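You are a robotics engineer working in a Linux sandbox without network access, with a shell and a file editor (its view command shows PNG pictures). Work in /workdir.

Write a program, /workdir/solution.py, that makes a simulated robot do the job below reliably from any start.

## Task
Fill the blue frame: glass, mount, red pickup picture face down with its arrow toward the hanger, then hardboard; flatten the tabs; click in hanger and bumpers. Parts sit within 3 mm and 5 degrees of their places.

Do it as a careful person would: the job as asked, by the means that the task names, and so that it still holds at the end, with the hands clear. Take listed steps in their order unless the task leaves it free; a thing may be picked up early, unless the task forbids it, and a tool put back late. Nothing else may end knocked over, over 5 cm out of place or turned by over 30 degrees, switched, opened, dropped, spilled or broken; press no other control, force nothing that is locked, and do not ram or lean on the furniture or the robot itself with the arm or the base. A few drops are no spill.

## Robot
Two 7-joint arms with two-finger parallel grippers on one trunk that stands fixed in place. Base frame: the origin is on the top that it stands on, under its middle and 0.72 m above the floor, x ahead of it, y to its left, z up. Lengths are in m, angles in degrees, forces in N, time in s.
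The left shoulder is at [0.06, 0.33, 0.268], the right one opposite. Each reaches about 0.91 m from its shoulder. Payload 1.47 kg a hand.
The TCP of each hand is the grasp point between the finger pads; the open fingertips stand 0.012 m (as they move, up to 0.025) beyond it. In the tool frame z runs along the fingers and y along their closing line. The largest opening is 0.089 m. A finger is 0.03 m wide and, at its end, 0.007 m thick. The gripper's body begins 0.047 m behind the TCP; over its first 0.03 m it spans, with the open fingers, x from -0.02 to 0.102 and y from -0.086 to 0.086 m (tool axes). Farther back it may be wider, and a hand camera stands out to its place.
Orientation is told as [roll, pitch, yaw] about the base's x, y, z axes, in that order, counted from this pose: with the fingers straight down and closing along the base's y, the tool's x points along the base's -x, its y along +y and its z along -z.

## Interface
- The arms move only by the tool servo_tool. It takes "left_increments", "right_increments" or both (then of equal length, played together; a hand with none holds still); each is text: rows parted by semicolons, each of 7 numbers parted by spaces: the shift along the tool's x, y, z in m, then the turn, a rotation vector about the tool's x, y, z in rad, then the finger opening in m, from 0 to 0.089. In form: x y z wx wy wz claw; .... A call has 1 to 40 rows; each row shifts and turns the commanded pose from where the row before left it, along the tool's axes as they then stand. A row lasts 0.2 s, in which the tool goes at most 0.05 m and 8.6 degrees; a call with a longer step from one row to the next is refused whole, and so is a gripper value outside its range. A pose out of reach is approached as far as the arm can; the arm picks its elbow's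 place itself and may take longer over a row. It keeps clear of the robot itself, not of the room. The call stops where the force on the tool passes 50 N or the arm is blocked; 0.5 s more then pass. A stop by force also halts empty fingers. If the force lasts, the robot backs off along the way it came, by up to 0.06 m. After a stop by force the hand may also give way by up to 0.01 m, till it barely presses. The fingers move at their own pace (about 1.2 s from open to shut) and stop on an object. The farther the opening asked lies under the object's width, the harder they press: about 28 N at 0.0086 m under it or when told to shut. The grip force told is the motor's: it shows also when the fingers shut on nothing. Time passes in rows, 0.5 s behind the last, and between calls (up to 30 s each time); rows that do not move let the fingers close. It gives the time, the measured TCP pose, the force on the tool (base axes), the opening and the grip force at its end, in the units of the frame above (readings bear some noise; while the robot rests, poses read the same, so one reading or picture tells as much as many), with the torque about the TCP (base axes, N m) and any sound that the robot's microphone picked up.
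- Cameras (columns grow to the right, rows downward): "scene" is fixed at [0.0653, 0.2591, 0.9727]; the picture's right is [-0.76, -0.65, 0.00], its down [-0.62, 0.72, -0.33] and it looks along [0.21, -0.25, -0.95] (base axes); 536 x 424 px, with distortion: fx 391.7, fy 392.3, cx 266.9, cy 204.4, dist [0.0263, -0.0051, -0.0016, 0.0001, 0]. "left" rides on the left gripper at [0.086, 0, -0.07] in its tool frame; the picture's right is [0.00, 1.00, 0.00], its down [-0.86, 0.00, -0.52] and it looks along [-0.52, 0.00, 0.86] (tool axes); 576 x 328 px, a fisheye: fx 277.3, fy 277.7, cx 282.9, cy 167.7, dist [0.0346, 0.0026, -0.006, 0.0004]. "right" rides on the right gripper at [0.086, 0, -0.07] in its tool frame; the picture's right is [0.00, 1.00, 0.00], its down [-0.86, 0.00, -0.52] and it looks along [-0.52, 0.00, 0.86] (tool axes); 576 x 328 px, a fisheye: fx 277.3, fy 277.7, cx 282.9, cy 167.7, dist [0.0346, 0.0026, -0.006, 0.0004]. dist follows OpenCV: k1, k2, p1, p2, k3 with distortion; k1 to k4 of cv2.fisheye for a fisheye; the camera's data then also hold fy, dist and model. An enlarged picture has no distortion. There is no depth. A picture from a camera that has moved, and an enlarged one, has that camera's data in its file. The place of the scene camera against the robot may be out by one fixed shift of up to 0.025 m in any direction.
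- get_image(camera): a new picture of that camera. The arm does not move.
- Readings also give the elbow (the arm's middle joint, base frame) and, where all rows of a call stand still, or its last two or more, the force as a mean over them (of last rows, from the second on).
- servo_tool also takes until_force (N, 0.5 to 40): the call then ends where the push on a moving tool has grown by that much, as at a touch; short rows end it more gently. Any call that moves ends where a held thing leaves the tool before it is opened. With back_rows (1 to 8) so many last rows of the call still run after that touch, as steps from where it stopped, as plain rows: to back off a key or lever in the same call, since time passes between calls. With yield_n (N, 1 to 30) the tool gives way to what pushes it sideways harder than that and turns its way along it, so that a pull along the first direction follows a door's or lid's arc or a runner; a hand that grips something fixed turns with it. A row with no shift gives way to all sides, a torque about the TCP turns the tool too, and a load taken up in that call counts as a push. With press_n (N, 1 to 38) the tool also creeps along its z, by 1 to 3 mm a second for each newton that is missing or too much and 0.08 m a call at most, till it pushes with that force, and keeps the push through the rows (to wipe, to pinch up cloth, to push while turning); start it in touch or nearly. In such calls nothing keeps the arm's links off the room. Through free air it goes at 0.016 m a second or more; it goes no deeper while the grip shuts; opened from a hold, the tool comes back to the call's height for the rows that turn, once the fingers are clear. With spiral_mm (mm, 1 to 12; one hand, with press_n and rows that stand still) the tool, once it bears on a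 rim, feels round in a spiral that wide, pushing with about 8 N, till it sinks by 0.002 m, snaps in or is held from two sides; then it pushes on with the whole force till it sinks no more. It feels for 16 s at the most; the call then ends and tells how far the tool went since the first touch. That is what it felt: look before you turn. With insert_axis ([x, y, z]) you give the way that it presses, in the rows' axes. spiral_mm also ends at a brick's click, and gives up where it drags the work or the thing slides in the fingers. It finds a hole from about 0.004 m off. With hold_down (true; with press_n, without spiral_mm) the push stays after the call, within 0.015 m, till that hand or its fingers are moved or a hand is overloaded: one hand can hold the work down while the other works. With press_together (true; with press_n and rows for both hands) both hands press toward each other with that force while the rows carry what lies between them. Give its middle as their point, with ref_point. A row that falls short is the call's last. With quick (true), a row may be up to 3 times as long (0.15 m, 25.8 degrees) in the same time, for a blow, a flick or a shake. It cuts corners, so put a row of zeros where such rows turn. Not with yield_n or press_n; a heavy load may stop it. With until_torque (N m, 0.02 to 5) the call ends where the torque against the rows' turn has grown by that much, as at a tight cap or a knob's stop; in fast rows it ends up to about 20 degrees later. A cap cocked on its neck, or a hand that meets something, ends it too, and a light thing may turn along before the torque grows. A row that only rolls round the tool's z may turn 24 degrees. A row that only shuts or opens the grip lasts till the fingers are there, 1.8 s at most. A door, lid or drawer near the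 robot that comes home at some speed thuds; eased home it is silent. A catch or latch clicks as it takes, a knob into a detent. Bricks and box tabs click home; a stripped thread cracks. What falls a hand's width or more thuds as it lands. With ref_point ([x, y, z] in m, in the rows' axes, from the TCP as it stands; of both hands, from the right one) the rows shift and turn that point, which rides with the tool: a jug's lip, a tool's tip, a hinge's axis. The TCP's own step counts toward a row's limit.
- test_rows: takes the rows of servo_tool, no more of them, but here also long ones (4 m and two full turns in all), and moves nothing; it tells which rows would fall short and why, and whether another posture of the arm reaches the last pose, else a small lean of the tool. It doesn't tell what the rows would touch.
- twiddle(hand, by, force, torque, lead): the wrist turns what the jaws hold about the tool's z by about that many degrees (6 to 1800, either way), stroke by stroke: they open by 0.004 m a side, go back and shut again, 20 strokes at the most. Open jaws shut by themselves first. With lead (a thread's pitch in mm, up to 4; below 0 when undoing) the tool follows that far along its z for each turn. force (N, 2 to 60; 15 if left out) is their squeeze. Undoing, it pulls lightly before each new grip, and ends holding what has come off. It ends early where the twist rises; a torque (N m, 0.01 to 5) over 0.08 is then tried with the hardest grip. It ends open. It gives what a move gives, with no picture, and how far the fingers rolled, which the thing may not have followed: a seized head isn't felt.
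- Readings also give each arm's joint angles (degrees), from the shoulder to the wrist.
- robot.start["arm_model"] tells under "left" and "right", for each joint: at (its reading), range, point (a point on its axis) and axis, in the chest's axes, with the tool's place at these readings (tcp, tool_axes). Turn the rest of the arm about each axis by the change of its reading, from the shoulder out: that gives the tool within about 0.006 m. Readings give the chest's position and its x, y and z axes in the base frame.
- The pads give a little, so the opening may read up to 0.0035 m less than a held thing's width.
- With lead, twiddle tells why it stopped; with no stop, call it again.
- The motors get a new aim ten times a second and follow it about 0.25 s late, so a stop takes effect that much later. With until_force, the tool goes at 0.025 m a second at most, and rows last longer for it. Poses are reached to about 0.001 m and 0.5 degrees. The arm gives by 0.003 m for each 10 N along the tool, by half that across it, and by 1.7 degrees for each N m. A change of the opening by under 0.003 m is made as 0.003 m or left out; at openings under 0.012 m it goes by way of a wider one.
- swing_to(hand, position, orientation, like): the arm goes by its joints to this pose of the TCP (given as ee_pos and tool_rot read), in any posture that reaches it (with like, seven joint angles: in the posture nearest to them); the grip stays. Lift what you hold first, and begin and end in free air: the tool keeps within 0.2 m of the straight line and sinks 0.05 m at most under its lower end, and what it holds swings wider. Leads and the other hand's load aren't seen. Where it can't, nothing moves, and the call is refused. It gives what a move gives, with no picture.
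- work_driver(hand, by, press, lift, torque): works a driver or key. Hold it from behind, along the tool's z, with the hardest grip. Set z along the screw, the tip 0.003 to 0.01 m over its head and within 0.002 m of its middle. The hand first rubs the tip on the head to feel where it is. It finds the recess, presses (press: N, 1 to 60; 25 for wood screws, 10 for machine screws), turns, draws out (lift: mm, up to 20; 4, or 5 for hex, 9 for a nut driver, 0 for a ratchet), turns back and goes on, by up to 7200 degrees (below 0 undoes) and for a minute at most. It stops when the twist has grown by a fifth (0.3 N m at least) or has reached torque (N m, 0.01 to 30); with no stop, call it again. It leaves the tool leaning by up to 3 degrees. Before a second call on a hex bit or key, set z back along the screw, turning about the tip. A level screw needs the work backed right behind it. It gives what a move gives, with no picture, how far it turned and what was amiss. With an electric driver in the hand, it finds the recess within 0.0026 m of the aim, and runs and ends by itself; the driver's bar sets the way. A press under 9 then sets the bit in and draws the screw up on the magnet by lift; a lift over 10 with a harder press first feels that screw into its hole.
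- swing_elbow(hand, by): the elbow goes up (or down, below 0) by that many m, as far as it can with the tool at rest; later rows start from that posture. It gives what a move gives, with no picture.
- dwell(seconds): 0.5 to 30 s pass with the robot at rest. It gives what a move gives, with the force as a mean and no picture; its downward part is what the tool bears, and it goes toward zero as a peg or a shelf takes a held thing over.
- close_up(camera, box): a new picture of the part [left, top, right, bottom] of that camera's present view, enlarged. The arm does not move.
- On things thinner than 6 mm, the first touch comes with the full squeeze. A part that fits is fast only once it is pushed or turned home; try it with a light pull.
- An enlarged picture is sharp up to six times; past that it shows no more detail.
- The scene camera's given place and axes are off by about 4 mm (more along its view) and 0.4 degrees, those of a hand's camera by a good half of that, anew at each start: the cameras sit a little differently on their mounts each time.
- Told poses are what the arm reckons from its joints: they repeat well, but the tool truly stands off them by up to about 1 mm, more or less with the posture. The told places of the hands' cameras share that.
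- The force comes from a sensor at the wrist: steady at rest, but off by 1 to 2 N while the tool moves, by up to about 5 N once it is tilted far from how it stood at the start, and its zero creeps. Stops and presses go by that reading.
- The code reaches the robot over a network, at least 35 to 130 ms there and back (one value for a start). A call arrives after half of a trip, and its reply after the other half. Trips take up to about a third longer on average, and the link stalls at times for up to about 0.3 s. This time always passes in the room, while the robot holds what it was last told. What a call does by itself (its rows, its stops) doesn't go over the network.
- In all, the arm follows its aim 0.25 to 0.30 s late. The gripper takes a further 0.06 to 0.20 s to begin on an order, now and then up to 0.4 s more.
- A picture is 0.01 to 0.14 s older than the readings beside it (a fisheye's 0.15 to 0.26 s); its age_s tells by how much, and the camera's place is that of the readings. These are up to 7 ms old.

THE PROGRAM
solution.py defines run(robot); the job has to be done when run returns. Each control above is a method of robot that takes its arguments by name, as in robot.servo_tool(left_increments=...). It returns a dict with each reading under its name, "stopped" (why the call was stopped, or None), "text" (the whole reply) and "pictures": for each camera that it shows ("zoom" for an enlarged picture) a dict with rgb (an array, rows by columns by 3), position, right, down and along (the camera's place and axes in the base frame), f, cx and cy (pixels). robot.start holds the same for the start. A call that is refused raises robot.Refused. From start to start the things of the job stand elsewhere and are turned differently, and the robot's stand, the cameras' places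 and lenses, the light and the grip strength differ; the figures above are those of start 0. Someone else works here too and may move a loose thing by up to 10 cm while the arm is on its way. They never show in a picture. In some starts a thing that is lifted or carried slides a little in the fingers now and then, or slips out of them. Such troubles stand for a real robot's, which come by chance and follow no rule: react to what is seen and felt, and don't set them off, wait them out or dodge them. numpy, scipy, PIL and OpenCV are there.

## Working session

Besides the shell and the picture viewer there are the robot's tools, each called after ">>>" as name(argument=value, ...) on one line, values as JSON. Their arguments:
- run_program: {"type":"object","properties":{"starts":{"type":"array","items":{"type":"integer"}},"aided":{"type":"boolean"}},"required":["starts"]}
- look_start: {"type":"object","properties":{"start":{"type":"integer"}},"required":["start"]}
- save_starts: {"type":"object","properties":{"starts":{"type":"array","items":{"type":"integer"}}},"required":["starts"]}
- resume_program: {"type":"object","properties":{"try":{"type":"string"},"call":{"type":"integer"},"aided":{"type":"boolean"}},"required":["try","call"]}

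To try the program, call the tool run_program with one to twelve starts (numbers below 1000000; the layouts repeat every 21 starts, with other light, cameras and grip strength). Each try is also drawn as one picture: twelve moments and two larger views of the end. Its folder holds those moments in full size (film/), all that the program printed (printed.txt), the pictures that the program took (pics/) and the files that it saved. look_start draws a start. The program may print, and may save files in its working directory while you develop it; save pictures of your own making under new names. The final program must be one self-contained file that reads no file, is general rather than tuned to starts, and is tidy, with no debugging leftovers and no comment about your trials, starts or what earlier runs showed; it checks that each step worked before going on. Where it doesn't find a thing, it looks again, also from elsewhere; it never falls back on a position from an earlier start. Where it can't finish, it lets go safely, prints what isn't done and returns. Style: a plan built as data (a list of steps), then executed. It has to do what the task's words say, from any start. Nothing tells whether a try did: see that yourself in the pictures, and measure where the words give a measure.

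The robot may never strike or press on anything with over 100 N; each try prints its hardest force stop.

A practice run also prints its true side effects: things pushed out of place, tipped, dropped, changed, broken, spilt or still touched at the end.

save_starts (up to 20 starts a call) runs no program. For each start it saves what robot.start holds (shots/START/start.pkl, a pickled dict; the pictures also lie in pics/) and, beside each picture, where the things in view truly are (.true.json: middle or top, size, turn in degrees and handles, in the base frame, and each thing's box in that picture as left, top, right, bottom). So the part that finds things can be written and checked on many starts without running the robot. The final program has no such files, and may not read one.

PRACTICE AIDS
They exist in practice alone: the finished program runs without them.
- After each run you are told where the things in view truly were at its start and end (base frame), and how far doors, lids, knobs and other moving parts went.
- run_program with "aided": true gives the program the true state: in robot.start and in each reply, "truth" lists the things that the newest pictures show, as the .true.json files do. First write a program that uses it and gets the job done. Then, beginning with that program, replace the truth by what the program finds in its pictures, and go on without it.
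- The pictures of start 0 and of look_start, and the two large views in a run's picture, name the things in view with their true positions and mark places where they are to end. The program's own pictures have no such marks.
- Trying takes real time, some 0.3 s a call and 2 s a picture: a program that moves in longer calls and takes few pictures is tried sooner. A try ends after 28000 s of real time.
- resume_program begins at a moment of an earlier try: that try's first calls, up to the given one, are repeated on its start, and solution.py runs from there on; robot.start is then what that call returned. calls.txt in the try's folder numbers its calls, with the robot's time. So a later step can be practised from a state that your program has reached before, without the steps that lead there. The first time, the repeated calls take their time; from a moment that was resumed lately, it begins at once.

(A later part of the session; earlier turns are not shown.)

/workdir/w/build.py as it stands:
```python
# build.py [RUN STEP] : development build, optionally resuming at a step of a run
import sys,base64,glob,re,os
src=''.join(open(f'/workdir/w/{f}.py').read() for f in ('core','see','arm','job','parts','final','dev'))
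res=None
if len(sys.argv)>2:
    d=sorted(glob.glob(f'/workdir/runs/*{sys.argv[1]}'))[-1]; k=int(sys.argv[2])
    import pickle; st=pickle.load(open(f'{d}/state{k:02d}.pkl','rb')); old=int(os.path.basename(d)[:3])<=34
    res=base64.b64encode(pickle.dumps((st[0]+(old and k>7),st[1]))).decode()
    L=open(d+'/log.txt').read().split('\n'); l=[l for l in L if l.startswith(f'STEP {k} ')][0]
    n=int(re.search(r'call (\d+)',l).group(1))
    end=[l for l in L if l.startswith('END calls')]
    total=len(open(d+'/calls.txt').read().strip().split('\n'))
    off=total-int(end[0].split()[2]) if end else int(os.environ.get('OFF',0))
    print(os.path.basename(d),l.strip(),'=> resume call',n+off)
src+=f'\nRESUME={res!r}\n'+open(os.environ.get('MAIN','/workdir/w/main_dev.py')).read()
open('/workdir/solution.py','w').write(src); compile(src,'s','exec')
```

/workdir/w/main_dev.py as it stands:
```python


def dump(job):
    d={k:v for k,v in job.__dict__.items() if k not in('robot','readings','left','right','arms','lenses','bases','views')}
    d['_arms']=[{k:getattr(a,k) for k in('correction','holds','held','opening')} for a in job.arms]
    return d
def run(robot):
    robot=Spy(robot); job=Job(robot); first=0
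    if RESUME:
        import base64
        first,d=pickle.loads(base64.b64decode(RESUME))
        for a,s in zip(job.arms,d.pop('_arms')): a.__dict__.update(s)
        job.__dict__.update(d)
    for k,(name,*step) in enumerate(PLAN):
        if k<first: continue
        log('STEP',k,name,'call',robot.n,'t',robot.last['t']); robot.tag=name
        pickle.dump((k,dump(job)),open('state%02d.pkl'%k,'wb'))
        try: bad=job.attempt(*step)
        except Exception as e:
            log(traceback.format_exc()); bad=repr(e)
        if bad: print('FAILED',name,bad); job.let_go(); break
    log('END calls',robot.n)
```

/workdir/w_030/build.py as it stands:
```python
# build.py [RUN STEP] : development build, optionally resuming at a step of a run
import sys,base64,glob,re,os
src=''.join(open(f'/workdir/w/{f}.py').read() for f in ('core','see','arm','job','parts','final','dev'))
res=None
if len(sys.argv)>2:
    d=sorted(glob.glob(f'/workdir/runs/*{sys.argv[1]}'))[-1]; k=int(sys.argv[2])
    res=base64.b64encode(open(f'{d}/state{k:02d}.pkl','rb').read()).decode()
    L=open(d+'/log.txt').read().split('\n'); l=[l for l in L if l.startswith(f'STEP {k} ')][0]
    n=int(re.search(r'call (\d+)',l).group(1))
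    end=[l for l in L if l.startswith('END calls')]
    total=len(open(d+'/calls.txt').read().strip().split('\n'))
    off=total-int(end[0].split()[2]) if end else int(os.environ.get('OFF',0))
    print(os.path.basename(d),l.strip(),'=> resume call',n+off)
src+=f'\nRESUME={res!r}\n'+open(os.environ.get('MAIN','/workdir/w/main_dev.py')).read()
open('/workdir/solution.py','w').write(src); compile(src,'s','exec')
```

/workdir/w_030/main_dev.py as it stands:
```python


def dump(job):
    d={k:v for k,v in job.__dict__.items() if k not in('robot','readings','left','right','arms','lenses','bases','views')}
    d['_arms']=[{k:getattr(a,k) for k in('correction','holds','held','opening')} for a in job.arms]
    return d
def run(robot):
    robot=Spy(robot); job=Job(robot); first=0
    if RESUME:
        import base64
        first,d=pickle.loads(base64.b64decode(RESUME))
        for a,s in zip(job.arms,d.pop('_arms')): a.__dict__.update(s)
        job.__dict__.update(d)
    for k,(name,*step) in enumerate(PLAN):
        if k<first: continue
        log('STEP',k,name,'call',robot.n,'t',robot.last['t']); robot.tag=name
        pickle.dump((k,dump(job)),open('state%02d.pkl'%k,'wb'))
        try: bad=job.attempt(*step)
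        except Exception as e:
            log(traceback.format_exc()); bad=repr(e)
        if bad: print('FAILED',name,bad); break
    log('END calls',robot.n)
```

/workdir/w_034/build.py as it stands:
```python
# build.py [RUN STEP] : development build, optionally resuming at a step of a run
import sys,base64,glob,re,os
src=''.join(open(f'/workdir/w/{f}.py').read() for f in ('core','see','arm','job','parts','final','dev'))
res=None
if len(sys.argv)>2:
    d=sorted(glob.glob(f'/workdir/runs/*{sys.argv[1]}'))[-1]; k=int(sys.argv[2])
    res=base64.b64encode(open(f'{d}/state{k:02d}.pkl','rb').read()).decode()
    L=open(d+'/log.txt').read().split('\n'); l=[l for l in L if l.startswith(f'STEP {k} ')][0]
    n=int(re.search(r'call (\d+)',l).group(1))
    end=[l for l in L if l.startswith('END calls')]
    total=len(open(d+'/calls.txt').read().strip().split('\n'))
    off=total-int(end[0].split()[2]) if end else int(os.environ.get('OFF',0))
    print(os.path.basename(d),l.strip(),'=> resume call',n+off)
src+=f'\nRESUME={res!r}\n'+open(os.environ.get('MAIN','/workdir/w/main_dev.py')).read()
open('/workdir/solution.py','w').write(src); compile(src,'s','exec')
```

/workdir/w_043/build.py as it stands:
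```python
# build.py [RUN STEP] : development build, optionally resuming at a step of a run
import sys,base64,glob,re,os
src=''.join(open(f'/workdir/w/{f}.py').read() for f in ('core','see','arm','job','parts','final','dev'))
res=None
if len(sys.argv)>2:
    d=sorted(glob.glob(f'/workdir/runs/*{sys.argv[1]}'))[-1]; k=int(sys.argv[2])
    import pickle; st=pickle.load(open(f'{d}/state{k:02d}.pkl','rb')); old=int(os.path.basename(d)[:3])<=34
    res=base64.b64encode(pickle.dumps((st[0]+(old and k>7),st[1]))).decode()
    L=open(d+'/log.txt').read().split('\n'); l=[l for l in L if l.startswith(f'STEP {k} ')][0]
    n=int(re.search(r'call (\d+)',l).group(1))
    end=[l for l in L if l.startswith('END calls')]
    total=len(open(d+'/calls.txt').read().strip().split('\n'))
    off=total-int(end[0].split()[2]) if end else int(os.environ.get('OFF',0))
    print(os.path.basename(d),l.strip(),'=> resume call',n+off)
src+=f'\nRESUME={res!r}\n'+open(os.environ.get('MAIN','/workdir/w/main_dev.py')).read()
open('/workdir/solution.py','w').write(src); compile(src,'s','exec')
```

>>> run_program(starts=[210,211,212,213,214,215,216,217,218,219])

```text
start 210: the program ran to its end; ended at 1042 s after 695 calls; force stops 0; side effects: none; picture: runs/049_start210/film.png
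truly, at the start (base frame, m): blue frame middle [0.3, 0.075, 0.011], turned 179.0 degrees; glass pane middle [0.332, 0.285, 0.069], turned 90.0 degrees; window mount middle [0.294, 0.285, 0.069], turned 90.0 degrees; red pickup picture middle [0.256, 0.285, 0.069], turned 90.0 degrees; small hardboard back middle [0.218, 0.285, 0.069], turned 90.0 degrees; wall bumper middle [0.144, -0.129, 0.008], turned -71.0 degrees; wall bumper middle [0.31, -0.356, 0.008], turned 170.0 degrees; wall bumper middle [0.133, -0.286, 0.008], turned 4.0 degrees; wall bumper middle [0.369, -0.196, 0.008], turned 125.0 degrees; brass hanger middle [0.391, -0.16, 0.006], turned -6.0 degrees; near left steel tab middle [0.352, 0.142, 0.026], turned to 100.0 degrees (shut 0.0, open 100.0); near right steel tab middle [0.252, 0.144, 0.026], turned to 100.0 degrees (shut 0.0, open 100.0); far left steel tab middle [0.348, 0.006, 0.026], turned to 100.0 degrees (shut 0.0, open 100.0); far right steel tab middle [0.248, 0.009, 0.026], turned to 100.0 degrees (shut 0.0, open 100.0); right steel tab middle [0.207, 0.077, 0.026], turned to 100.0 degrees (shut 0.0, open 100.0)
truly, at the end (base frame, m): blue frame middle [0.303, 0.076, 0.011], turned 178.0 degrees; glass pane middle [0.303, 0.077, 0.011], turned -2.0 degrees; window mount middle [0.303, 0.076, 0.013], turned -2.0 degrees; red pickup picture middle [0.303, 0.076, 0.014], turned 178.0 degrees; small hardboard back middle [0.302, 0.076, 0.016], turned 178.0 degrees; wall bumper middle [0.205, 0.156, 0.022], turned -72.0 degrees; wall bumper middle [0.401, -0.003, 0.022], turned -13.0 degrees; wall bumper middle [0.407, 0.148, 0.022], turned 3.0 degrees; wall bumper middle [0.199, 0.004, 0.022], turned 123.0 degrees; brass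 hanger middle [0.306, 0.153, 0.022], turned 178.0 degrees; scrap tray middle [0.29, -0.5, 0.013], turned 90.0 degrees; near left steel tab middle [0.355, 0.133, 0.019], turned to -0.0 degrees (shut 0.0, open 100.0); near right steel tab middle [0.255, 0.137, 0.019], turned to -0.0 degrees (shut 0.0, open 100.0); left steel tab middle [0.387, 0.073, 0.019], turned to -0.0 degrees (shut 0.0, open 100.0)
truly, parts that move: near left steel tab turns from 0 (shut) to 100 (open) degrees: 100 at the start, -0 to 100 on the way, -0 at the end; near right steel tab turns from 0 (shut) to 100 (open) degrees: 100 at the start, -0 to 100 on the way, -0 at the end; far left steel tab turns from 0 (shut) to 100 (open) degrees: 100 at the start, -0 to 100 on the way, -0 at the end; far right steel tab turns from 0 (shut) to 100 (open) degrees: 100 at the start, -0 to 100 on the way, -0 at the end; right steel tab turns from 0 (shut) to 100 (open) degrees: 100 at the start, -0 to 100 on the way, -0 at the end; left steel tab turns from 0 (shut) to 100 (open) degrees: 100 at the start, -0 to 100 on the way, -0 at the end
The frame is filled, and its tabs, hanger and bumpers are in place.

start 211: the program ran to its end; ended at 1321 s after 809 calls; force stops 0; side effects: none; picture: runs/049_start211/film.png
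truly, at the start (base frame, m): blue frame middle [0.291, 0.015, 0.011], turned 90.0 degrees; glass pane middle [0.332, 0.285, 0.069], turned 90.0 degrees; window mount middle [0.294, 0.285, 0.069], turned 90.0 degrees; red pickup picture middle [0.256, 0.285, 0.069], turned 90.0 degrees; small hardboard back middle [0.218, 0.285, 0.069], turned 90.0 degrees; wall bumper middle [0.413, -0.022, 0.008], turned -126.0 degrees; wall bumper middle [0.174, -0.276, 0.008], turned 2.0 degrees; wall bumper middle [0.327, -0.33, 0.008], turned -96.0 degrees; wall bumper middle [0.382, -0.18, 0.008], turned -19.0 degrees; brass hanger middle [0.117, 0.066, 0.006], turned 112.0 degrees; near left steel tab middle [0.359, -0.035, 0.026], turned to 100.0 degrees (shut 0.0, open 100.0); near right steel tab middle [0.359, 0.065, 0.026], turned to 100.0 degrees (shut 0.0, open 100.0); far left steel tab middle [0.224, -0.036, 0.026], turned to 100.0 degrees (shut 0.0, open 100.0); right steel tab middle [0.291, 0.108, 0.026], turned to 100.0 degrees (shut 0.0, open 100.0); far right steel tab middle [0.223, 0.064, 0.026], turned to 100.0 degrees (shut 0.0, open 100.0)
truly, at the end (base frame, m): blue frame middle [0.293, 0.016, 0.011], turned 91.0 degrees; glass pane middle [0.293, 0.016, 0.011], turned 91.0 degrees; window mount middle [0.293, 0.017, 0.013], turned 91.0 degrees; red pickup picture middle [0.293, 0.016, 0.014], turned 91.0 degrees; small hardboard back middle [0.292, 0.016, 0.016], turned 91.0 degrees; wall bumper middle [0.413, -0.022, 0.008], turned -126.0 degrees; wall bumper middle [0.146, -0.341, 0.008], turned 16.0 degrees; wall bumper middle [0.327, -0.33, 0.008], turned -96.0 degrees; wall bumper middle [0.382, -0.18, 0.008], turned -19.0 degrees; brass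 hanger middle [0.37, 0.017, 0.022], turned -89.0 degrees; scrap tray middle [0.29, -0.5, 0.013], turned 90.0 degrees; right steel tab middle [0.292, 0.1, 0.019], turned to -0.0 degrees (shut 0.0, open 100.0); near right steel tab middle [0.351, 0.066, 0.019], turned to -0.0 degrees (shut 0.0, open 100.0)
truly, parts that move: near left steel tab turns from 0 (shut) to 100 (open) degrees: 100 at the start, -0 to 100 on the way, -0 at the end; near right steel tab turns from 0 (shut) to 100 (open) degrees: 100 at the start, -0 to 100 on the way, -0 at the end; far left steel tab turns from 0 (shut) to 100 (open) degrees: 100 at the start, -0 to 100 on the way, -0 at the end; right steel tab turns from 0 (shut) to 100 (open) degrees: 100 at the start, -0 to 100 on the way, -0 at the end; far right steel tab turns from 0 (shut) to 100 (open) degrees: 100 at the start, -0 to 100 on the way, -0 at the end; left steel tab turns from 0 (shut) to 100 (open) degrees: 100 at the start, -0 to 100 on the way, -0 at the end
Stopped, as the bumper is out of the fingers' reach. Not done: click in the bumper 1; click in the bumper 2; click in the bumper 3; click in the bumper 4; take the hands away.

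start 212: the program ran to its end; ended at 862 s after 550 calls; force stops 0; side effects: none; picture: runs/049_start212/film.png
truly, at the start (base frame, m): blue frame middle [0.262, 0.029, 0.011], turned 111.0 degrees; glass pane middle [0.332, 0.285, 0.069], turned 90.0 degrees; window mount middle [0.294, 0.285, 0.069], turned 90.0 degrees; red pickup picture middle [0.256, 0.285, 0.069], turned 90.0 degrees; small hardboard back middle [0.218, 0.285, 0.069], turned 90.0 degrees; wall bumper middle [0.433, -0.1, 0.008], turned 128.0 degrees; wall bumper middle [0.42, -0.19, 0.008], turned 145.0 degrees; wall bumper middle [0.384, -0.212, 0.008], turned 21.0 degrees; wall bumper middle [0.361, -0.306, 0.008], turned 119.0 degrees; brass hanger middle [0.252, -0.34, 0.006], turned -45.0 degrees; right steel tab middle [0.228, 0.115, 0.026], turned to 100.0 degrees (shut 0.0, open 100.0); left steel tab middle [0.296, -0.058, 0.026], turned to 100.0 degrees (shut 0.0, open 100.0); far left steel tab middle [0.217, -0.042, 0.026], turned to 100.0 degrees (shut 0.0, open 100.0); far right steel tab middle [0.181, 0.051, 0.026], turned to 100.0 degrees (shut 0.0, open 100.0)
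truly, at the end (base frame, m): blue frame middle [0.263, 0.03, 0.011], turned 111.0 degrees; glass pane middle [0.263, 0.03, 0.011], turned 111.0 degrees; window mount middle [0.262, 0.03, 0.013], turned 111.0 degrees; red pickup picture middle [0.263, 0.03, 0.014], turned 111.0 degrees; small hardboard back middle [0.263, 0.03, 0.016], turned 111.0 degrees; wall bumper middle [0.228, -0.091, 0.022], turned 134.0 degrees; wall bumper middle [0.157, 0.098, 0.022], turned 153.0 degrees; wall bumper middle [0.37, -0.038, 0.022], turned 27.0 degrees; wall bumper middle [0.299, 0.151, 0.022], turned 113.0 degrees; brass hanger middle [0.335, 0.057, 0.022], turned 110.0 degrees; scrap tray middle [0.29, -0.5, 0.013], turned 90.0 degrees; near right steel tab middle [0.301, 0.098, 0.019], turned to -0.0 degrees (shut 0.0, open 100.0)
truly, parts that move: right steel tab turns from 0 (shut) to 100 (open) degrees: 100 at the start, -0 to 100 on the way, -0 at the end; left steel tab turns from 0 (shut) to 100 (open) degrees: 100 at the start, -0 to 100 on the way, -0 at the end; far left steel tab turns from 0 (shut) to 100 (open) degrees: 100 at the start, -0 to 100 on the way, -0 at the end; far right steel tab turns from 0 (shut) to 100 (open) degrees: 100 at the start, -0 to 100 on the way, -0 at the end; near right steel tab turns from 0 (shut) to 100 (open) degrees: 100 at the start, -0 to 100 on the way, -0 at the end; near left steel tab turns from 0 (shut) to 100 (open) degrees: 100 at the start, -0 to 100 on the way, -0 at the end
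The frame is filled, and its tabs, hanger and bumpers are in place.

start 213: the program ran to its end; ended at 949 s after 592 calls; force stops 0; side effects: none; picture: runs/049_start213/film.png
truly, at the start (base frame, m): blue frame middle [0.295, 0.01, 0.011], turned 90.0 degrees; glass pane middle [0.332, 0.285, 0.069], turned 90.0 degrees; window mount middle [0.294, 0.285, 0.069], turned 90.0 degrees; red pickup picture middle [0.256, 0.285, 0.069], turned 90.0 degrees; small hardboard back middle [0.218, 0.285, 0.069], turned 90.0 degrees; wall bumper middle [0.18, 0.037, 0.008], turned -172.0 degrees; wall bumper middle [0.424, -0.144, 0.008], turned -40.0 degrees; wall bumper middle [0.379, -0.148, 0.008], turned -78.0 degrees; wall bumper middle [0.292, -0.309, 0.008], turned -168.0 degrees; brass hanger middle [0.127, -0.254, 0.006], turned 106.0 degrees; left steel tab middle [0.295, -0.083, 0.026], turned to 100.0 degrees (shut 0.0, open 100.0); right steel tab middle [0.295, 0.103, 0.026], turned to 100.0 degrees (shut 0.0, open 100.0); far left steel tab middle [0.227, -0.04, 0.026], turned to 100.0 degrees (shut 0.0, open 100.0); far right steel tab middle [0.227, 0.06, 0.026], turned to 100.0 degrees (shut 0.0, open 100.0); scrap tray middle [0.29, -0.5, 0.013], turned 90.0 degrees
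truly, at the end (base frame, m): blue frame middle [0.295, 0.01, 0.011], turned 90.0 degrees; glass pane middle [0.296, 0.011, 0.011], turned 90.0 degrees; window mount middle [0.295, 0.011, 0.013], turned 90.0 degrees; red pickup picture middle [0.295, 0.011, 0.014], turned 90.0 degrees; small hardboard back middle [0.295, 0.011, 0.016], turned 90.0 degrees; wall bumper middle [0.372, -0.09, 0.022], turned -172.0 degrees; wall bumper middle [0.22, -0.091, 0.022], turned -40.0 degrees; wall bumper middle [0.219, 0.111, 0.022], turned -79.0 degrees; wall bumper middle [0.371, 0.112, 0.022], turned -169.0 degrees; brass hanger middle [0.372, 0.011, 0.022], turned -90.0 degrees; scrap tray middle [0.29, -0.5, 0.013], turned 90.0 degrees; right steel tab middle [0.295, 0.094, 0.019], turned to -0.0 degrees (shut 0.0, open 100.0)
truly, parts that move: left steel tab turns from 0 (shut) to 100 (open) degrees: 100 at the start, -0 to 100 on the way, -0 at the end; right steel tab turns from 0 (shut) to 100 (open) degrees: 100 at the start, -0 to 100 on the way, -0 at the end; far left steel tab turns from 0 (shut) to 100 (open) degrees: 100 at the start, -0 to 100 on the way, -0 at the end; far right steel tab turns from 0 (shut) to 100 (open) degrees: 100 at the start, -0 to 100 on the way, -0 at the end; near left steel tab turns from 0 (shut) to 100 (open) degrees: 100 at the start, -0 to 100 on the way, -0 at the end; near right steel tab turns from 0 (shut) to 100 (open) degrees: 100 at the start, -0 to 100 on the way, -0 at the end
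The frame is filled, and its tabs, hanger and bumpers are in place.

start 214: the program ran to its end; ended at 973 s after 645 calls; force stops 0; side effects: none; picture: runs/049_start214/film.png
truly, at the start (base frame, m): blue frame middle [0.295, 0.01, 0.011], turned 90.0 degrees; glass pane middle [0.332, 0.285, 0.069], turned 90.0 degrees; window mount middle [0.294, 0.285, 0.069], turned 90.0 degrees; red pickup picture middle [0.256, 0.285, 0.069], turned 90.0 degrees; small hardboard back middle [0.218, 0.285, 0.069], turned 90.0 degrees; wall bumper middle [0.389, -0.174, 0.008], turned -91.0 degrees; wall bumper middle [0.146, -0.228, 0.008], turned 132.0 degrees; wall bumper middle [0.194, -0.208, 0.008], turned -108.0 degrees; wall bumper middle [0.187, -0.254, 0.008], turned 74.0 degrees; brass hanger middle [0.178, -0.151, 0.006], turned 9.0 degrees; left steel tab middle [0.295, -0.083, 0.026], turned to 100.0 degrees (shut 0.0, open 100.0); right steel tab middle [0.295, 0.103, 0.026], turned to 100.0 degrees (shut 0.0, open 100.0); far left steel tab middle [0.227, -0.04, 0.026], turned to 100.0 degrees (shut 0.0, open 100.0); far right steel tab middle [0.227, 0.06, 0.026], turned to 100.0 degrees (shut 0.0, open 100.0)
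truly, at the end (base frame, m): blue frame middle [0.298, 0.011, 0.011], turned 90.0 degrees; glass pane middle [0.298, 0.012, 0.011], turned 90.0 degrees; window mount middle [0.297, 0.011, 0.013], turned 90.0 degrees; red pickup picture middle [0.297, 0.012, 0.014], turned 90.0 degrees; small hardboard back middle [0.297, 0.011, 0.016], turned 90.0 degrees; wall bumper middle [0.222, -0.09, 0.022], turned -91.0 degrees; wall bumper middle [0.374, -0.089, 0.022], turned 132.0 degrees; wall bumper middle [0.221, 0.112, 0.022], turned -110.0 degrees; wall bumper middle [0.373, 0.113, 0.022], turned 75.0 degrees; brass hanger middle [0.375, 0.012, 0.022], turned 90.0 degrees; scrap tray middle [0.29, -0.5, 0.013], turned 90.0 degrees; right steel tab middle [0.297, 0.095, 0.019], turned to -0.0 degrees (shut 0.0, open 100.0)
truly, parts that move: left steel tab turns from 0 (shut) to 100 (open) degrees: 100 at the start, -0 to 100 on the way, -0 at the end; right steel tab turns from 0 (shut) to 100 (open) degrees: 100 at the start, -0 to 100 on the way, -0 at the end; far left steel tab turns from 0 (shut) to 100 (open) degrees: 100 at the start, -0 to 100 on the way, -0 at the end; far right steel tab turns from 0 (shut) to 100 (open) degrees: 100 at the start, -0 to 100 on the way, -0 at the end; near left steel tab turns from 0 (shut) to 100 (open) degrees: 100 at the start, -0 to 100 on the way, -0 at the end; near right steel tab turns from 0 (shut) to 100 (open) degrees: 100 at the start, -0 to 100 on the way, -0 at the end
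The frame is filled, and its tabs, hanger and bumpers are in place.

start 215: the program ran to its end; ended at 946 s after 612 calls; force stops 0; side effects: none; picture: runs/049_start215/film.png
truly, at the start (base frame, m): blue frame middle [0.265, 0.025, 0.011], turned -179.0 degrees; glass pane middle [0.332, 0.285, 0.069], turned 90.0 degrees; window mount middle [0.294, 0.285, 0.069], turned 90.0 degrees; red pickup picture middle [0.256, 0.285, 0.069], turned 90.0 degrees; small hardboard back middle [0.218, 0.285, 0.069], turned 90.0 degrees; wall bumper middle [0.417, 0.054, 0.008], turned -155.0 degrees; wall bumper middle [0.306, -0.314, 0.008], turned 97.0 degrees; wall bumper middle [0.42, -0.028, 0.008], turned -13.0 degrees; wall bumper middle [0.389, -0.173, 0.008], turned -114.0 degrees; brass hanger middle [0.255, -0.326, 0.006], turned -58.0 degrees; far left steel tab middle [0.316, -0.042, 0.026], turned to 100.0 degrees (shut 0.0, open 100.0); near left steel tab middle [0.315, 0.093, 0.026], turned to 100.0 degrees (shut 0.0, open 100.0); far right steel tab middle [0.216, -0.043, 0.026], turned to 100.0 degrees (shut 0.0, open 100.0); near right steel tab middle [0.215, 0.092, 0.026], turned to 100.0 degrees (shut 0.0, open 100.0); right steel tab middle [0.173, 0.024, 0.026], turned to 100.0 degrees (shut 0.0, open 100.0)
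truly, at the end (base frame, m): blue frame middle [0.271, 0.026, 0.011], turned -179.0 degrees; glass pane middle [0.271, 0.027, 0.011], turned 1.0 degrees; window mount middle [0.27, 0.025, 0.013], turned 1.0 degrees; red pickup picture middle [0.271, 0.025, 0.014], turned -179.0 degrees; small hardboard back middle [0.27, 0.025, 0.016], turned -179.0 degrees; wall bumper middle [0.169, 0.1, 0.022], turned -154.0 degrees; wall bumper middle [0.371, 0.103, 0.022], turned 97.0 degrees; wall bumper middle [0.171, -0.052, 0.022], turned -13.0 degrees; wall bumper middle [0.373, -0.049, 0.022], turned 168.0 degrees; brass hanger middle [0.27, 0.103, 0.022], turned -179.0 degrees; scrap tray middle [0.29, -0.5, 0.013], turned 90.0 degrees; near left steel tab middle [0.32, 0.085, 0.019], turned to -0.0 degrees (shut 0.0, open 100.0)
truly, parts that move: far left steel tab turns from 0 (shut) to 100 (open) degrees: 100 at the start, -0 to 100 on the way, -0 at the end; near left steel tab turns from 0 (shut) to 100 (open) degrees: 100 at the start, -0 to 100 on the way, -0 at the end; far right steel tab turns from 0 (shut) to 100 (open) degrees: 100 at the start, -0 to 100 on the way, -0 at the end; near right steel tab turns from 0 (shut) to 100 (open) degrees: 100 at the start, -0 to 100 on the way, -0 at the end; right steel tab turns from 0 (shut) to 100 (open) degrees: 100 at the start, -0 to 100 on the way, -0 at the end; left steel tab turns from 0 (shut) to 100 (open) degrees: 100 at the start, -0 to 100 on the way, -0 at the end
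The frame is filled, and its tabs, hanger and bumpers are in place.

start 216: the program ran to its end; ended at 883 s after 559 calls; force stops 0; side effects: none; picture: runs/049_start216/film.png
truly, at the start (base frame, m): blue frame middle [0.295, 0.01, 0.011], turned 90.0 degrees; glass pane middle [0.332, 0.285, 0.069], turned 90.0 degrees; window mount middle [0.294, 0.285, 0.069], turned 90.0 degrees; red pickup picture middle [0.256, 0.285, 0.069], turned 90.0 degrees; small hardboard back middle [0.218, 0.285, 0.069], turned 90.0 degrees; wall bumper middle [0.166, -0.153, 0.008], turned -147.0 degrees; wall bumper middle [0.433, -0.024, 0.008], turned 64.0 degrees; wall bumper middle [0.336, -0.334, 0.008], turned 132.0 degrees; wall bumper middle [0.157, -0.104, 0.008], turned 4.0 degrees; brass hanger middle [0.131, 0.0, 0.006], turned -109.0 degrees; left steel tab middle [0.295, -0.083, 0.026], turned to 100.0 degrees (shut 0.0, open 100.0); far left steel tab middle [0.227, -0.04, 0.026], turned to 100.0 degrees (shut 0.0, open 100.0); right steel tab middle [0.295, 0.103, 0.026], turned to 100.0 degrees (shut 0.0, open 100.0); far right steel tab middle [0.227, 0.06, 0.026], turned to 100.0 degrees (shut 0.0, open 100.0)
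truly, at the end (base frame, m): blue frame middle [0.297, 0.012, 0.011], turned 90.0 degrees; glass pane middle [0.297, 0.011, 0.011], turned 90.0 degrees; window mount middle [0.296, 0.012, 0.013], turned 90.0 degrees; red pickup picture middle [0.296, 0.012, 0.014], turned 90.0 degrees; small hardboard back middle [0.296, 0.012, 0.016], turned 90.0 degrees; wall bumper middle [0.373, 0.113, 0.022], turned -151.0 degrees; wall bumper middle [0.221, -0.089, 0.022], turned 63.0 degrees; wall bumper middle [0.221, 0.113, 0.022], turned 132.0 degrees; wall bumper middle [0.373, -0.089, 0.022], turned 4.0 degrees; brass hanger middle [0.374, 0.012, 0.022], turned 90.0 degrees; scrap tray middle [0.29, -0.5, 0.013], turned 90.0 degrees; right steel tab middle [0.297, 0.096, 0.019], turned to -0.0 degrees (shut 0.0, open 100.0)
truly, parts that move: left steel tab turns from 0 (shut) to 100 (open) degrees: 100 at the start, -0 to 100 on the way, -0 at the end; far left steel tab turns from 0 (shut) to 100 (open) degrees: 100 at the start, -0 to 100 on the way, -0 at the end; right steel tab turns from 0 (shut) to 100 (open) degrees: 100 at the start, -0 to 100 on the way, -0 at the end; far right steel tab turns from 0 (shut) to 100 (open) degrees: 100 at the start, -0 to 100 on the way, -0 at the end; near left steel tab turns from 0 (shut) to 100 (open) degrees: 100 at the start, -0 to 100 on the way, -0 at the end; near right steel tab turns from 0 (shut) to 100 (open) degrees: 100 at the start, -0 to 100 on the way, -0 at the end
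The frame is filled, and its tabs, hanger and bumpers are in place.

start 217: the program ran to its end; ended at 920 s after 598 calls; force stops 0; side effects: none; picture: runs/049_start217/film.png
truly, at the start (base frame, m): blue frame middle [0.253, 0.03, 0.011], turned 92.0 degrees; glass pane middle [0.332, 0.285, 0.069], turned 90.0 degrees; window mount middle [0.294, 0.285, 0.069], turned 90.0 degrees; red pickup picture middle [0.256, 0.285, 0.069], turned 90.0 degrees; small hardboard back middle [0.218, 0.285, 0.069], turned 90.0 degrees; wall bumper middle [0.388, -0.196, 0.008], turned 74.0 degrees; wall bumper middle [0.388, 0.002, 0.01], turned -68.0 degrees; wall bumper middle [0.435, 0.18, 0.008], turned 107.0 degrees; wall bumper middle [0.423, 0.024, 0.008], turned -17.0 degrees; brass hanger middle [0.372, -0.303, 0.006], turned -53.0 degrees; left steel tab middle [0.256, -0.062, 0.026], turned to 100.0 degrees (shut 0.0, open 100.0); right steel tab middle [0.25, 0.123, 0.026], turned to 100.0 degrees (shut 0.0, open 100.0); far left steel tab middle [0.187, -0.022, 0.026], turned to 100.0 degrees (shut 0.0, open 100.0); far right steel tab middle [0.183, 0.078, 0.026], turned to 100.0 degrees (shut 0.0, open 100.0)
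truly, at the end (base frame, m): blue frame middle [0.255, 0.029, 0.011], turned 92.0 degrees; glass pane middle [0.255, 0.029, 0.011], turned 92.0 degrees; window mount middle [0.254, 0.029, 0.013], turned 92.0 degrees; red pickup picture middle [0.255, 0.028, 0.014], turned 92.0 degrees; small hardboard back middle [0.254, 0.028, 0.016], turned 92.0 degrees; wall bumper middle [0.327, 0.133, 0.022], turned 77.0 degrees; wall bumper middle [0.335, -0.069, 0.022], turned -65.0 degrees; wall bumper middle [0.183, -0.075, 0.022], turned 109.0 degrees; wall bumper middle [0.175, 0.126, 0.022], turned -15.0 degrees; brass hanger middle [0.332, 0.032, 0.022], turned 92.0 degrees; scrap tray middle [0.29, -0.5, 0.013], turned 90.0 degrees; near right steel tab middle [0.312, 0.081, 0.019], turned to -0.0 degrees (shut 0.0, open 100.0); right steel tab middle [0.252, 0.112, 0.019], turned to -0.0 degrees (shut 0.0, open 100.0)
truly, parts that move: left steel tab turns from 0 (shut) to 100 (open) degrees: 100 at the start, -0 to 100 on the way, -0 at the end; right steel tab turns from 0 (shut) to 100 (open) degrees: 100 at the start, -0 to 100 on the way, -0 at the end; far left steel tab turns from 0 (shut) to 100 (open) degrees: 100 at the start, -0 to 100 on the way, -0 at the end; far right steel tab turns from 0 (shut) to 100 (open) degrees: 100 at the start, -0 to 100 on the way, -0 at the end; near left steel tab turns from 0 (shut) to 100 (open) degrees: 100 at the start, -0 to 100 on the way, -0 at the end; near right steel tab turns from 0 (shut) to 100 (open) degrees: 100 at the start, -0 to 100 on the way, -0 at the end
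The frame is filled, and its tabs, hanger and bumpers are in place.

start 218: the program ran to its end; ended at 1039 s after 689 calls; force stops 4, the hardest at 94 N; side effects: none; picture: runs/049_start218/film.png
truly, at the start (base frame, m): blue frame middle [0.257, 0.042, 0.011], turned 108.0 degrees; glass pane middle [0.332, 0.285, 0.069], turned 90.0 degrees; window mount middle [0.294, 0.285, 0.069], turned 90.0 degrees; red pickup picture middle [0.256, 0.285, 0.069], turned 90.0 degrees; small hardboard back middle [0.218, 0.285, 0.069], turned 90.0 degrees; wall bumper middle [0.356, -0.145, 0.008], turned -139.0 degrees; wall bumper middle [0.28, -0.369, 0.008], turned -67.0 degrees; wall bumper middle [0.396, -0.19, 0.008], turned 101.0 degrees; wall bumper middle [0.399, -0.232, 0.008], turned -173.0 degrees; brass hanger middle [0.169, -0.224, 0.006], turned -127.0 degrees; near right steel tab middle [0.307, 0.11, 0.026], turned to 100.0 degrees (shut 0.0, open 100.0); right steel tab middle [0.229, 0.13, 0.026], turned to 100.0 degrees (shut 0.0, open 100.0); left steel tab middle [0.285, -0.047, 0.026], turned to 100.0 degrees (shut 0.0, open 100.0); near left steel tab middle [0.337, 0.015, 0.026], turned to 100.0 degrees (shut 0.0, open 100.0); far right steel tab middle [0.177, 0.069, 0.026], turned to 100.0 degrees (shut 0.0, open 100.0); far left steel tab middle [0.208, -0.026, 0.026], turned to 100.0 degrees (shut 0.0, open 100.0)
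truly, at the end (base frame, m): blue frame middle [0.236, 0.075, 0.011], turned 101.0 degrees; glass pane middle [0.237, 0.076, 0.011], turned 101.0 degrees; window mount middle [0.236, 0.076, 0.013], turned 101.0 degrees; red pickup picture middle [0.236, 0.075, 0.014], turned 101.0 degrees; small hardboard back middle [0.235, 0.075, 0.016], turned 101.0 degrees; wall bumper middle [0.18, -0.038, 0.022], turned 45.0 degrees; wall bumper middle [0.33, -0.01, 0.023], turned -71.0 degrees; wall bumper middle [0.292, 0.189, 0.021], turned 96.0 degrees; wall bumper middle [0.143, 0.16, 0.02], turned -177.0 degrees; brass hanger middle [0.312, 0.09, 0.022], turned 101.0 degrees; scrap tray middle [0.29, -0.5, 0.013], turned 90.0 degrees
truly, parts that move: near right steel tab turns from 0 (shut) to 100 (open) degrees: 100 at the start, -0 to 100 on the way, -0 at the end; right steel tab turns from 0 (shut) to 100 (open) degrees: 100 at the start, -0 to 100 on the way, -0 at the end; left steel tab turns from 0 (shut) to 100 (open) degrees: 100 at the start, 47.3 to 100 on the way, 47.3 at the end; near left steel tab turns from 0 (shut) to 100 (open) degrees: 100 at the start, -0 to 100 on the way, -0 at the end; far right steel tab turns from 0 (shut) to 100 (open) degrees: 100 at the start, -0 to 100 on the way, -0 at the end; far left steel tab turns from 0 (shut) to 100 (open) degrees: 100 at the start, 45.2 to 100 on the way, 45.2 at the end
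The frame is filled, and its tabs, hanger and bumpers are in place.

start 219: the program ran to its end; ended at 825 s after 540 calls; force stops 0; side effects: none; picture: runs/049_start219/film.png
truly, at the start (base frame, m): blue frame middle [0.323, 0.05, 0.011], turned -88.0 degrees; glass pane middle [0.332, 0.285, 0.069], turned 90.0 degrees; window mount middle [0.294, 0.285, 0.069], turned 90.0 degrees; red pickup picture middle [0.256, 0.285, 0.069], turned 90.0 degrees; small hardboard back middle [0.218, 0.285, 0.069], turned 90.0 degrees; wall bumper middle [0.231, -0.098, 0.01], turned -132.0 degrees; wall bumper middle [0.282, -0.293, 0.008], turned 58.0 degrees; wall bumper middle [0.396, -0.228, 0.008], turned 28.0 degrees; wall bumper middle [0.155, -0.057, 0.008], turned 102.0 degrees; brass hanger middle [0.395, -0.177, 0.006], turned -116.0 degrees; right steel tab middle [0.326, -0.043, 0.026], turned to 100.0 degrees (shut 0.0, open 100.0); near right steel tab middle [0.257, -0.003, 0.026], turned to 100.0 degrees (shut 0.0, open 100.0); left steel tab middle [0.319, 0.142, 0.026], turned to 100.0 degrees (shut 0.0, open 100.0); near left steel tab middle [0.253, 0.097, 0.026], turned to 100.0 degrees (shut 0.0, open 100.0)
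truly, at the end (base frame, m): blue frame middle [0.329, 0.052, 0.011], turned -87.0 degrees; glass pane middle [0.33, 0.052, 0.011], turned -87.0 degrees; window mount middle [0.329, 0.052, 0.013], turned -87.0 degrees; red pickup picture middle [0.329, 0.051, 0.014], turned -87.0 degrees; small hardboard back middle [0.328, 0.051, 0.016], turned -87.0 degrees; wall bumper middle [0.41, -0.046, 0.022], turned -130.0 degrees; wall bumper middle [0.258, -0.053, 0.022], turned 61.0 degrees; wall bumper middle [0.401, 0.156, 0.022], turned 30.0 degrees; wall bumper middle [0.249, 0.149, 0.022], turned 104.0 degrees; brass hanger middle [0.252, 0.048, 0.022], turned 93.0 degrees; scrap tray middle [0.29, -0.5, 0.013], turned 90.0 degrees; left steel tab middle [0.326, 0.136, 0.019], turned to -0.0 degrees (shut 0.0, open 100.0); far left steel tab middle [0.386, 0.104, 0.019], turned to -0.0 degrees (shut 0.0, open 100.0); near left steel tab middle [0.268, 0.099, 0.019], turned to -0.0 degrees (shut 0.0, open 100.0)
truly, parts that move: right steel tab turns from 0 (shut) to 100 (open) degrees: 100 at the start, -0 to 100 on the way, -0 at the end; near right steel tab turns from 0 (shut) to 100 (open) degrees: 100 at the start, -0 to 100 on the way, -0 at the end; left steel tab turns from 0 (shut) to 100 (open) degrees: 100 at the start, -0 to 100 on the way, -0 at the end; near left steel tab turns from 0 (shut) to 100 (open) degrees: 100 at the start, -0 to 100 on the way, -0 at the end; far left steel tab turns from 0 (shut) to 100 (open) degrees: 100 at the start, -0 to 100 on the way, -0 at the end; far right steel tab turns from 0 (shut) to 100 (open) degrees: 100 at the start, -0 to 100 on the way, -0 at the end
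The frame is filled, and its tabs, hanger and bumpers are in place.
```

```bash
cd /workdir && ls runs/049_start218 runs/049_start218/pics | head -120 | tr '\n' ' '; head -c 600 runs/049_start218/calls.txt; grep -n -i "stop" runs/049_start218/calls.txt | head -5 | cut -c1-200; python w/build.py
```

```text
runs/049_start218: calls.txt film film.png pics printed.txt solution.py  runs/049_start218/pics: 000_left.json 000_left.png 000_right.json 000_right.png 000_scene.json 000_scene.png 004_scene.json 004_scene.png 006_zoom.json 006_zoom.png 007_right.json 007_right.png 010_zoom.json 010_zoom.png 012_zoom.json 012_zoom.png 015_zoom.json 015_zoom.png 020_zoom.json 020_zoom.png 023_zoom.json 023_zoom.png 025_zoom.json 025_zoom.png 028_zoom.json 028_zoom.png 030_zoom.json 030_zoom.png 033_zoom.json 033_zoom.png 035_zoom.json 035_zoom.png 038_zoom.json 038_zoom.png 040_zoom.json 040_zoom.png 044_zoom.json 044_zoom.png 047_zoom.json 047_zoom.png 049_zoom.json 049_zoom.png 052_zoom.json 052_zoom.png 054_zoom.json 054_zoom.png 057_zoom.json 057_zoom.png 059_zoom.json 059_zoom.png 062_zoom.json 062_zoom.png 064_zoom.json 064_zoom.png 067_zoom.json 067_zoom.png 069_zoom.json 069_zoom.png 072_zoom.json 072_zoom.png 075_zoom.json 075_zoom.png 077_zoom.json 077_zoom.png 082_zoom.json 082_zoom.png 094_zoom.json 094_zoom.png 123_zoom.json 123_zoom.png 132_zoom.json 132_zoom.png 159_zoom.json 159_zoom.png 168_zoom.json 168_zoom.png 191_zoom.json 191_zoom.png 195_zoom.json 195_zoom.png 204_zoom.json 204_zoom.png 227_zoom.json 227_zoom.png 302_zoom.json 302_zoom.png 380_zoom.json 380_zoom.png 381_right.json 381_right.png 383_zoom.json 383_zoom.png 386_zoom.json 386_zoom.png 389_zoom.json 389_zoom.png 391_zoom.json 391_zoom.png 459_zoom.json 459_zoom.png 460_right.json 460_right.png 462_zoom.json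 462_zoom.png 465_zoom.json 465_zoom.png 468_zoom.json 468_zoom.png 470_zoom.json 470_zoom.png 506_zoom.json 1 3.8 s swing_to
2 7.3 s swing_to
3 7.3 s get_image
4 11.0 s swing_to
5 11.3 s close_up
6 11.7 s get_image
7 13.8 s swing_to
8 14.2 s close_up
9 18.8 s swing_to
10 19.1 s close_up
11 22.9 s swing_to
12 23.2 s close_up
13 25.6 s swing_to
14 25.7 s test_rows
15 27.5 s servo_tool
16 27.8 s close_up
17 31.2 s swing_to
18 31.6 s close_up
19 33.4 s swing_to
20 33.8 s close_up
21 36.4 s swing_to
22 36.8 s close_up
23 39.5 s swing_to
24 39.8 s close_up
25 42.9 s swing_to
26 43.2 s close_up
27 47.0 s swing_to
28 47.3 s close_up
29 49.9 s swing_to
30 50.2 s close_up
31 52.7 s swing_to
32 53.1 s close_up
```

View /workdir/runs/049_start218/film.png

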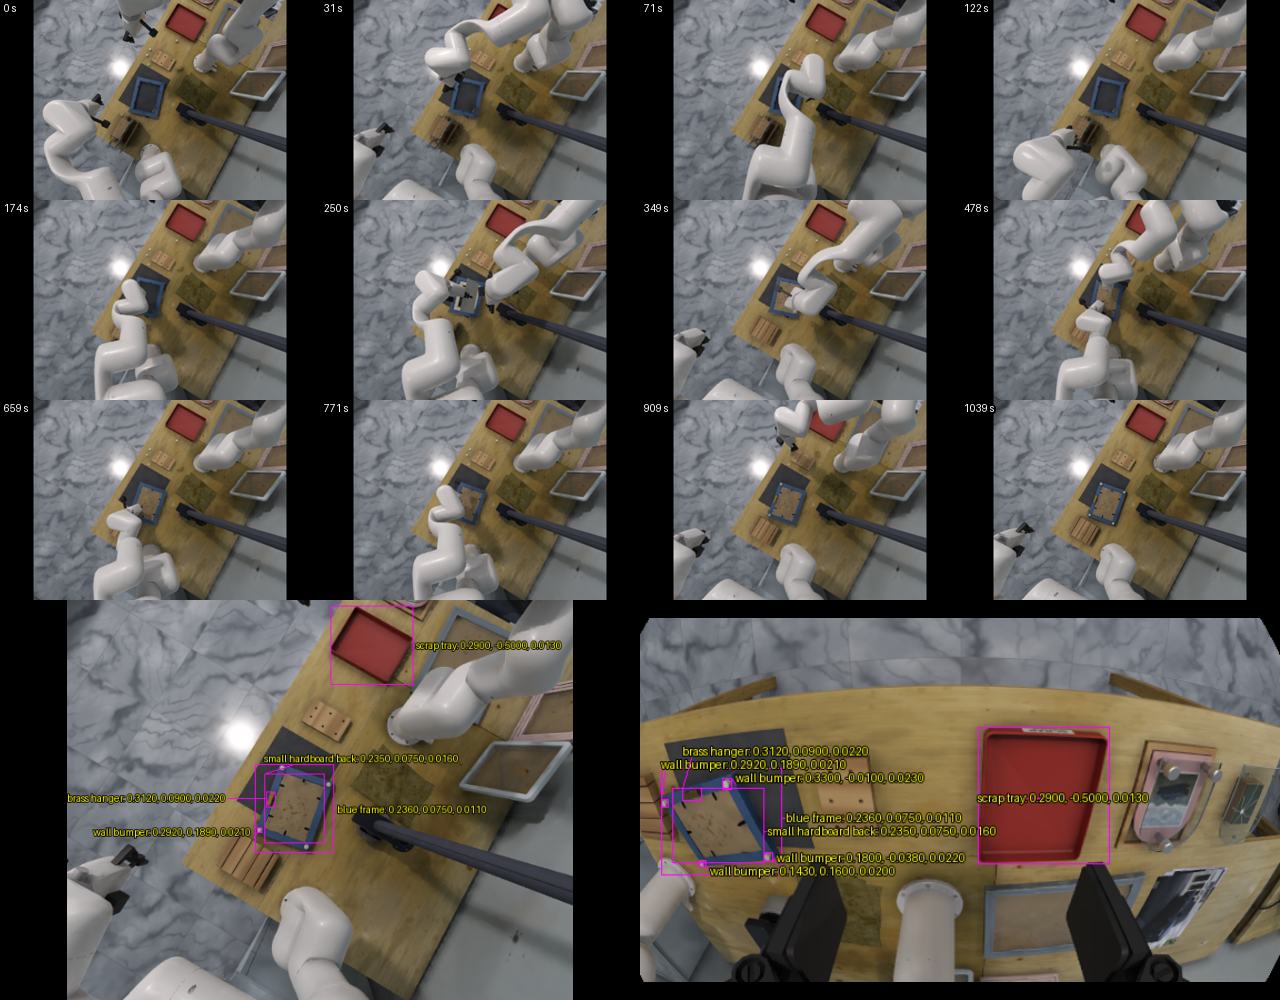

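>>> run_program(starts=[218,211], aided=true)

```text
start 218: the program ran to its end; ended at 1255 s after 797 calls; force stops 3, the hardest at 71 N; side effects: none; picture: runs/050_start218/film.png
truly, at the start (base frame, m): blue frame middle [0.257, 0.042, 0.011], turned 108.0 degrees; glass pane middle [0.332, 0.285, 0.069], turned 90.0 degrees; window mount middle [0.294, 0.285, 0.069], turned 90.0 degrees; red pickup picture middle [0.256, 0.285, 0.069], turned 90.0 degrees; small hardboard back middle [0.218, 0.285, 0.069], turned 90.0 degrees; wall bumper middle [0.356, -0.145, 0.008], turned -139.0 degrees; wall bumper middle [0.28, -0.369, 0.008], turned -67.0 degrees; wall bumper middle [0.396, -0.19, 0.008], turned 101.0 degrees; wall bumper middle [0.399, -0.232, 0.008], turned -173.0 degrees; brass hanger middle [0.169, -0.224, 0.006], turned -127.0 degrees; near right steel tab middle [0.307, 0.11, 0.026], turned to 100.0 degrees (shut 0.0, open 100.0); right steel tab middle [0.229, 0.13, 0.026], turned to 100.0 degrees (shut 0.0, open 100.0); left steel tab middle [0.285, -0.047, 0.026], turned to 100.0 degrees (shut 0.0, open 100.0); near left steel tab middle [0.337, 0.015, 0.026], turned to 100.0 degrees (shut 0.0, open 100.0); far right steel tab middle [0.177, 0.069, 0.026], turned to 100.0 degrees (shut 0.0, open 100.0); far left steel tab middle [0.208, -0.026, 0.026], turned to 100.0 degrees (shut 0.0, open 100.0)
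truly, at the end (base frame, m): blue frame middle [0.234, 0.056, 0.011], turned 105.0 degrees; glass pane middle [0.234, 0.057, 0.011], turned 106.0 degrees; window mount middle [0.234, 0.056, 0.013], turned 105.0 degrees; red pickup picture middle [0.234, 0.056, 0.014], turned 106.0 degrees; small hardboard back middle [0.233, 0.056, 0.016], turned 105.0 degrees; wall bumper middle [0.235, 0.056, 0.025], turned 139.0 degrees; wall bumper middle [0.356, -0.354, 0.007], turned -80.0 degrees; wall bumper middle [0.28, 0.174, 0.022], turned 101.0 degrees; wall bumper middle [0.334, -0.021, 0.022], turned -173.0 degrees; brass hanger middle [0.308, 0.076, 0.022], turned 105.0 degrees; scrap tray middle [0.29, -0.5, 0.013], turned 90.0 degrees
truly, parts that move: near right steel tab turns from 0 (shut) to 100 (open) degrees: 100 at the start, -0 to 100 on the way, -0 at the end; right steel tab turns from 0 (shut) to 100 (open) degrees: 100 at the start, -0 to 100 on the way, -0 at the end; left steel tab turns from 0 (shut) to 100 (open) degrees: 100 at the start, 47.5 to 100 on the way, 47.5 at the end; near left steel tab turns from 0 (shut) to 100 (open) degrees: 100 at the start, -0 to 100 on the way, -0 at the end; far right steel tab turns from 0 (shut) to 100 (open) degrees: 100 at the start, -0 to 100 on the way, -0 at the end; far left steel tab turns from 0 (shut) to 100 (open) degrees: 100 at the start, -0 to 100 on the way, -0 at the end
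FAILED click in the bumper 3 the left hand finds no free way

start 211: the program ran to its end; ended at 892 s after 554 calls; force stops 0; side effects: none; picture: runs/050_start211/film.png
truly, at the start (base frame, m): blue frame middle [0.291, 0.015, 0.011], turned 90.0 degrees; glass pane middle [0.332, 0.285, 0.069], turned 90.0 degrees; window mount middle [0.294, 0.285, 0.069], turned 90.0 degrees; red pickup picture middle [0.256, 0.285, 0.069], turned 90.0 degrees; small hardboard back middle [0.218, 0.285, 0.069], turned 90.0 degrees; wall bumper middle [0.413, -0.022, 0.008], turned -126.0 degrees; wall bumper middle [0.174, -0.276, 0.008], turned 2.0 degrees; wall bumper middle [0.327, -0.33, 0.008], turned -96.0 degrees; wall bumper middle [0.382, -0.18, 0.008], turned -19.0 degrees; brass hanger middle [0.117, 0.066, 0.006], turned 112.0 degrees; near left steel tab middle [0.359, -0.035, 0.026], turned to 100.0 degrees (shut 0.0, open 100.0); near right steel tab middle [0.359, 0.065, 0.026], turned to 100.0 degrees (shut 0.0, open 100.0); far left steel tab middle [0.224, -0.036, 0.026], turned to 100.0 degrees (shut 0.0, open 100.0); right steel tab middle [0.291, 0.108, 0.026], turned to 100.0 degrees (shut 0.0, open 100.0); far right steel tab middle [0.223, 0.064, 0.026], turned to 100.0 degrees (shut 0.0, open 100.0)
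truly, at the end (base frame, m): blue frame middle [0.294, 0.018, 0.011], turned 90.0 degrees; glass pane middle [0.294, 0.017, 0.011], turned 90.0 degrees; window mount middle [0.293, 0.018, 0.013], turned 90.0 degrees; red pickup picture middle [0.293, 0.018, 0.014], turned 90.0 degrees; small hardboard back middle [0.293, 0.018, 0.016], turned 90.0 degrees; wall bumper middle [0.218, -0.084, 0.022], turned -128.0 degrees; wall bumper middle [0.37, -0.083, 0.022], turned 3.0 degrees; wall bumper middle [0.369, 0.119, 0.022], turned -95.0 degrees; wall bumper middle [0.217, 0.118, 0.022], turned -19.0 degrees; brass hanger middle [0.371, 0.018, 0.022], turned -90.0 degrees; scrap tray middle [0.29, -0.5, 0.013], turned 90.0 degrees; right steel tab middle [0.293, 0.102, 0.019], turned to -0.0 degrees (shut 0.0, open 100.0); near right steel tab middle [0.352, 0.068, 0.019], turned to -0.0 degrees (shut 0.0, open 100.0)
truly, parts that move: near left steel tab turns from 0 (shut) to 100 (open) degrees: 100 at the start, -0 to 100 on the way, -0 at the end; near right steel tab turns from 0 (shut) to 100 (open) degrees: 100 at the start, -0 to 100 on the way, -0 at the end; far left steel tab turns from 0 (shut) to 100 (open) degrees: 100 at the start, -0 to 100 on the way, -0 at the end; right steel tab turns from 0 (shut) to 100 (open) degrees: 100 at the start, -0 to 100 on the way, -0 at the end; far right steel tab turns from 0 (shut) to 100 (open) degrees: 100 at the start, -0 to 100 on the way, -0 at the end; left steel tab turns from 0 (shut) to 100 (open) degrees: 100 at the start, -0 to 100 on the way, -0 at the end
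```

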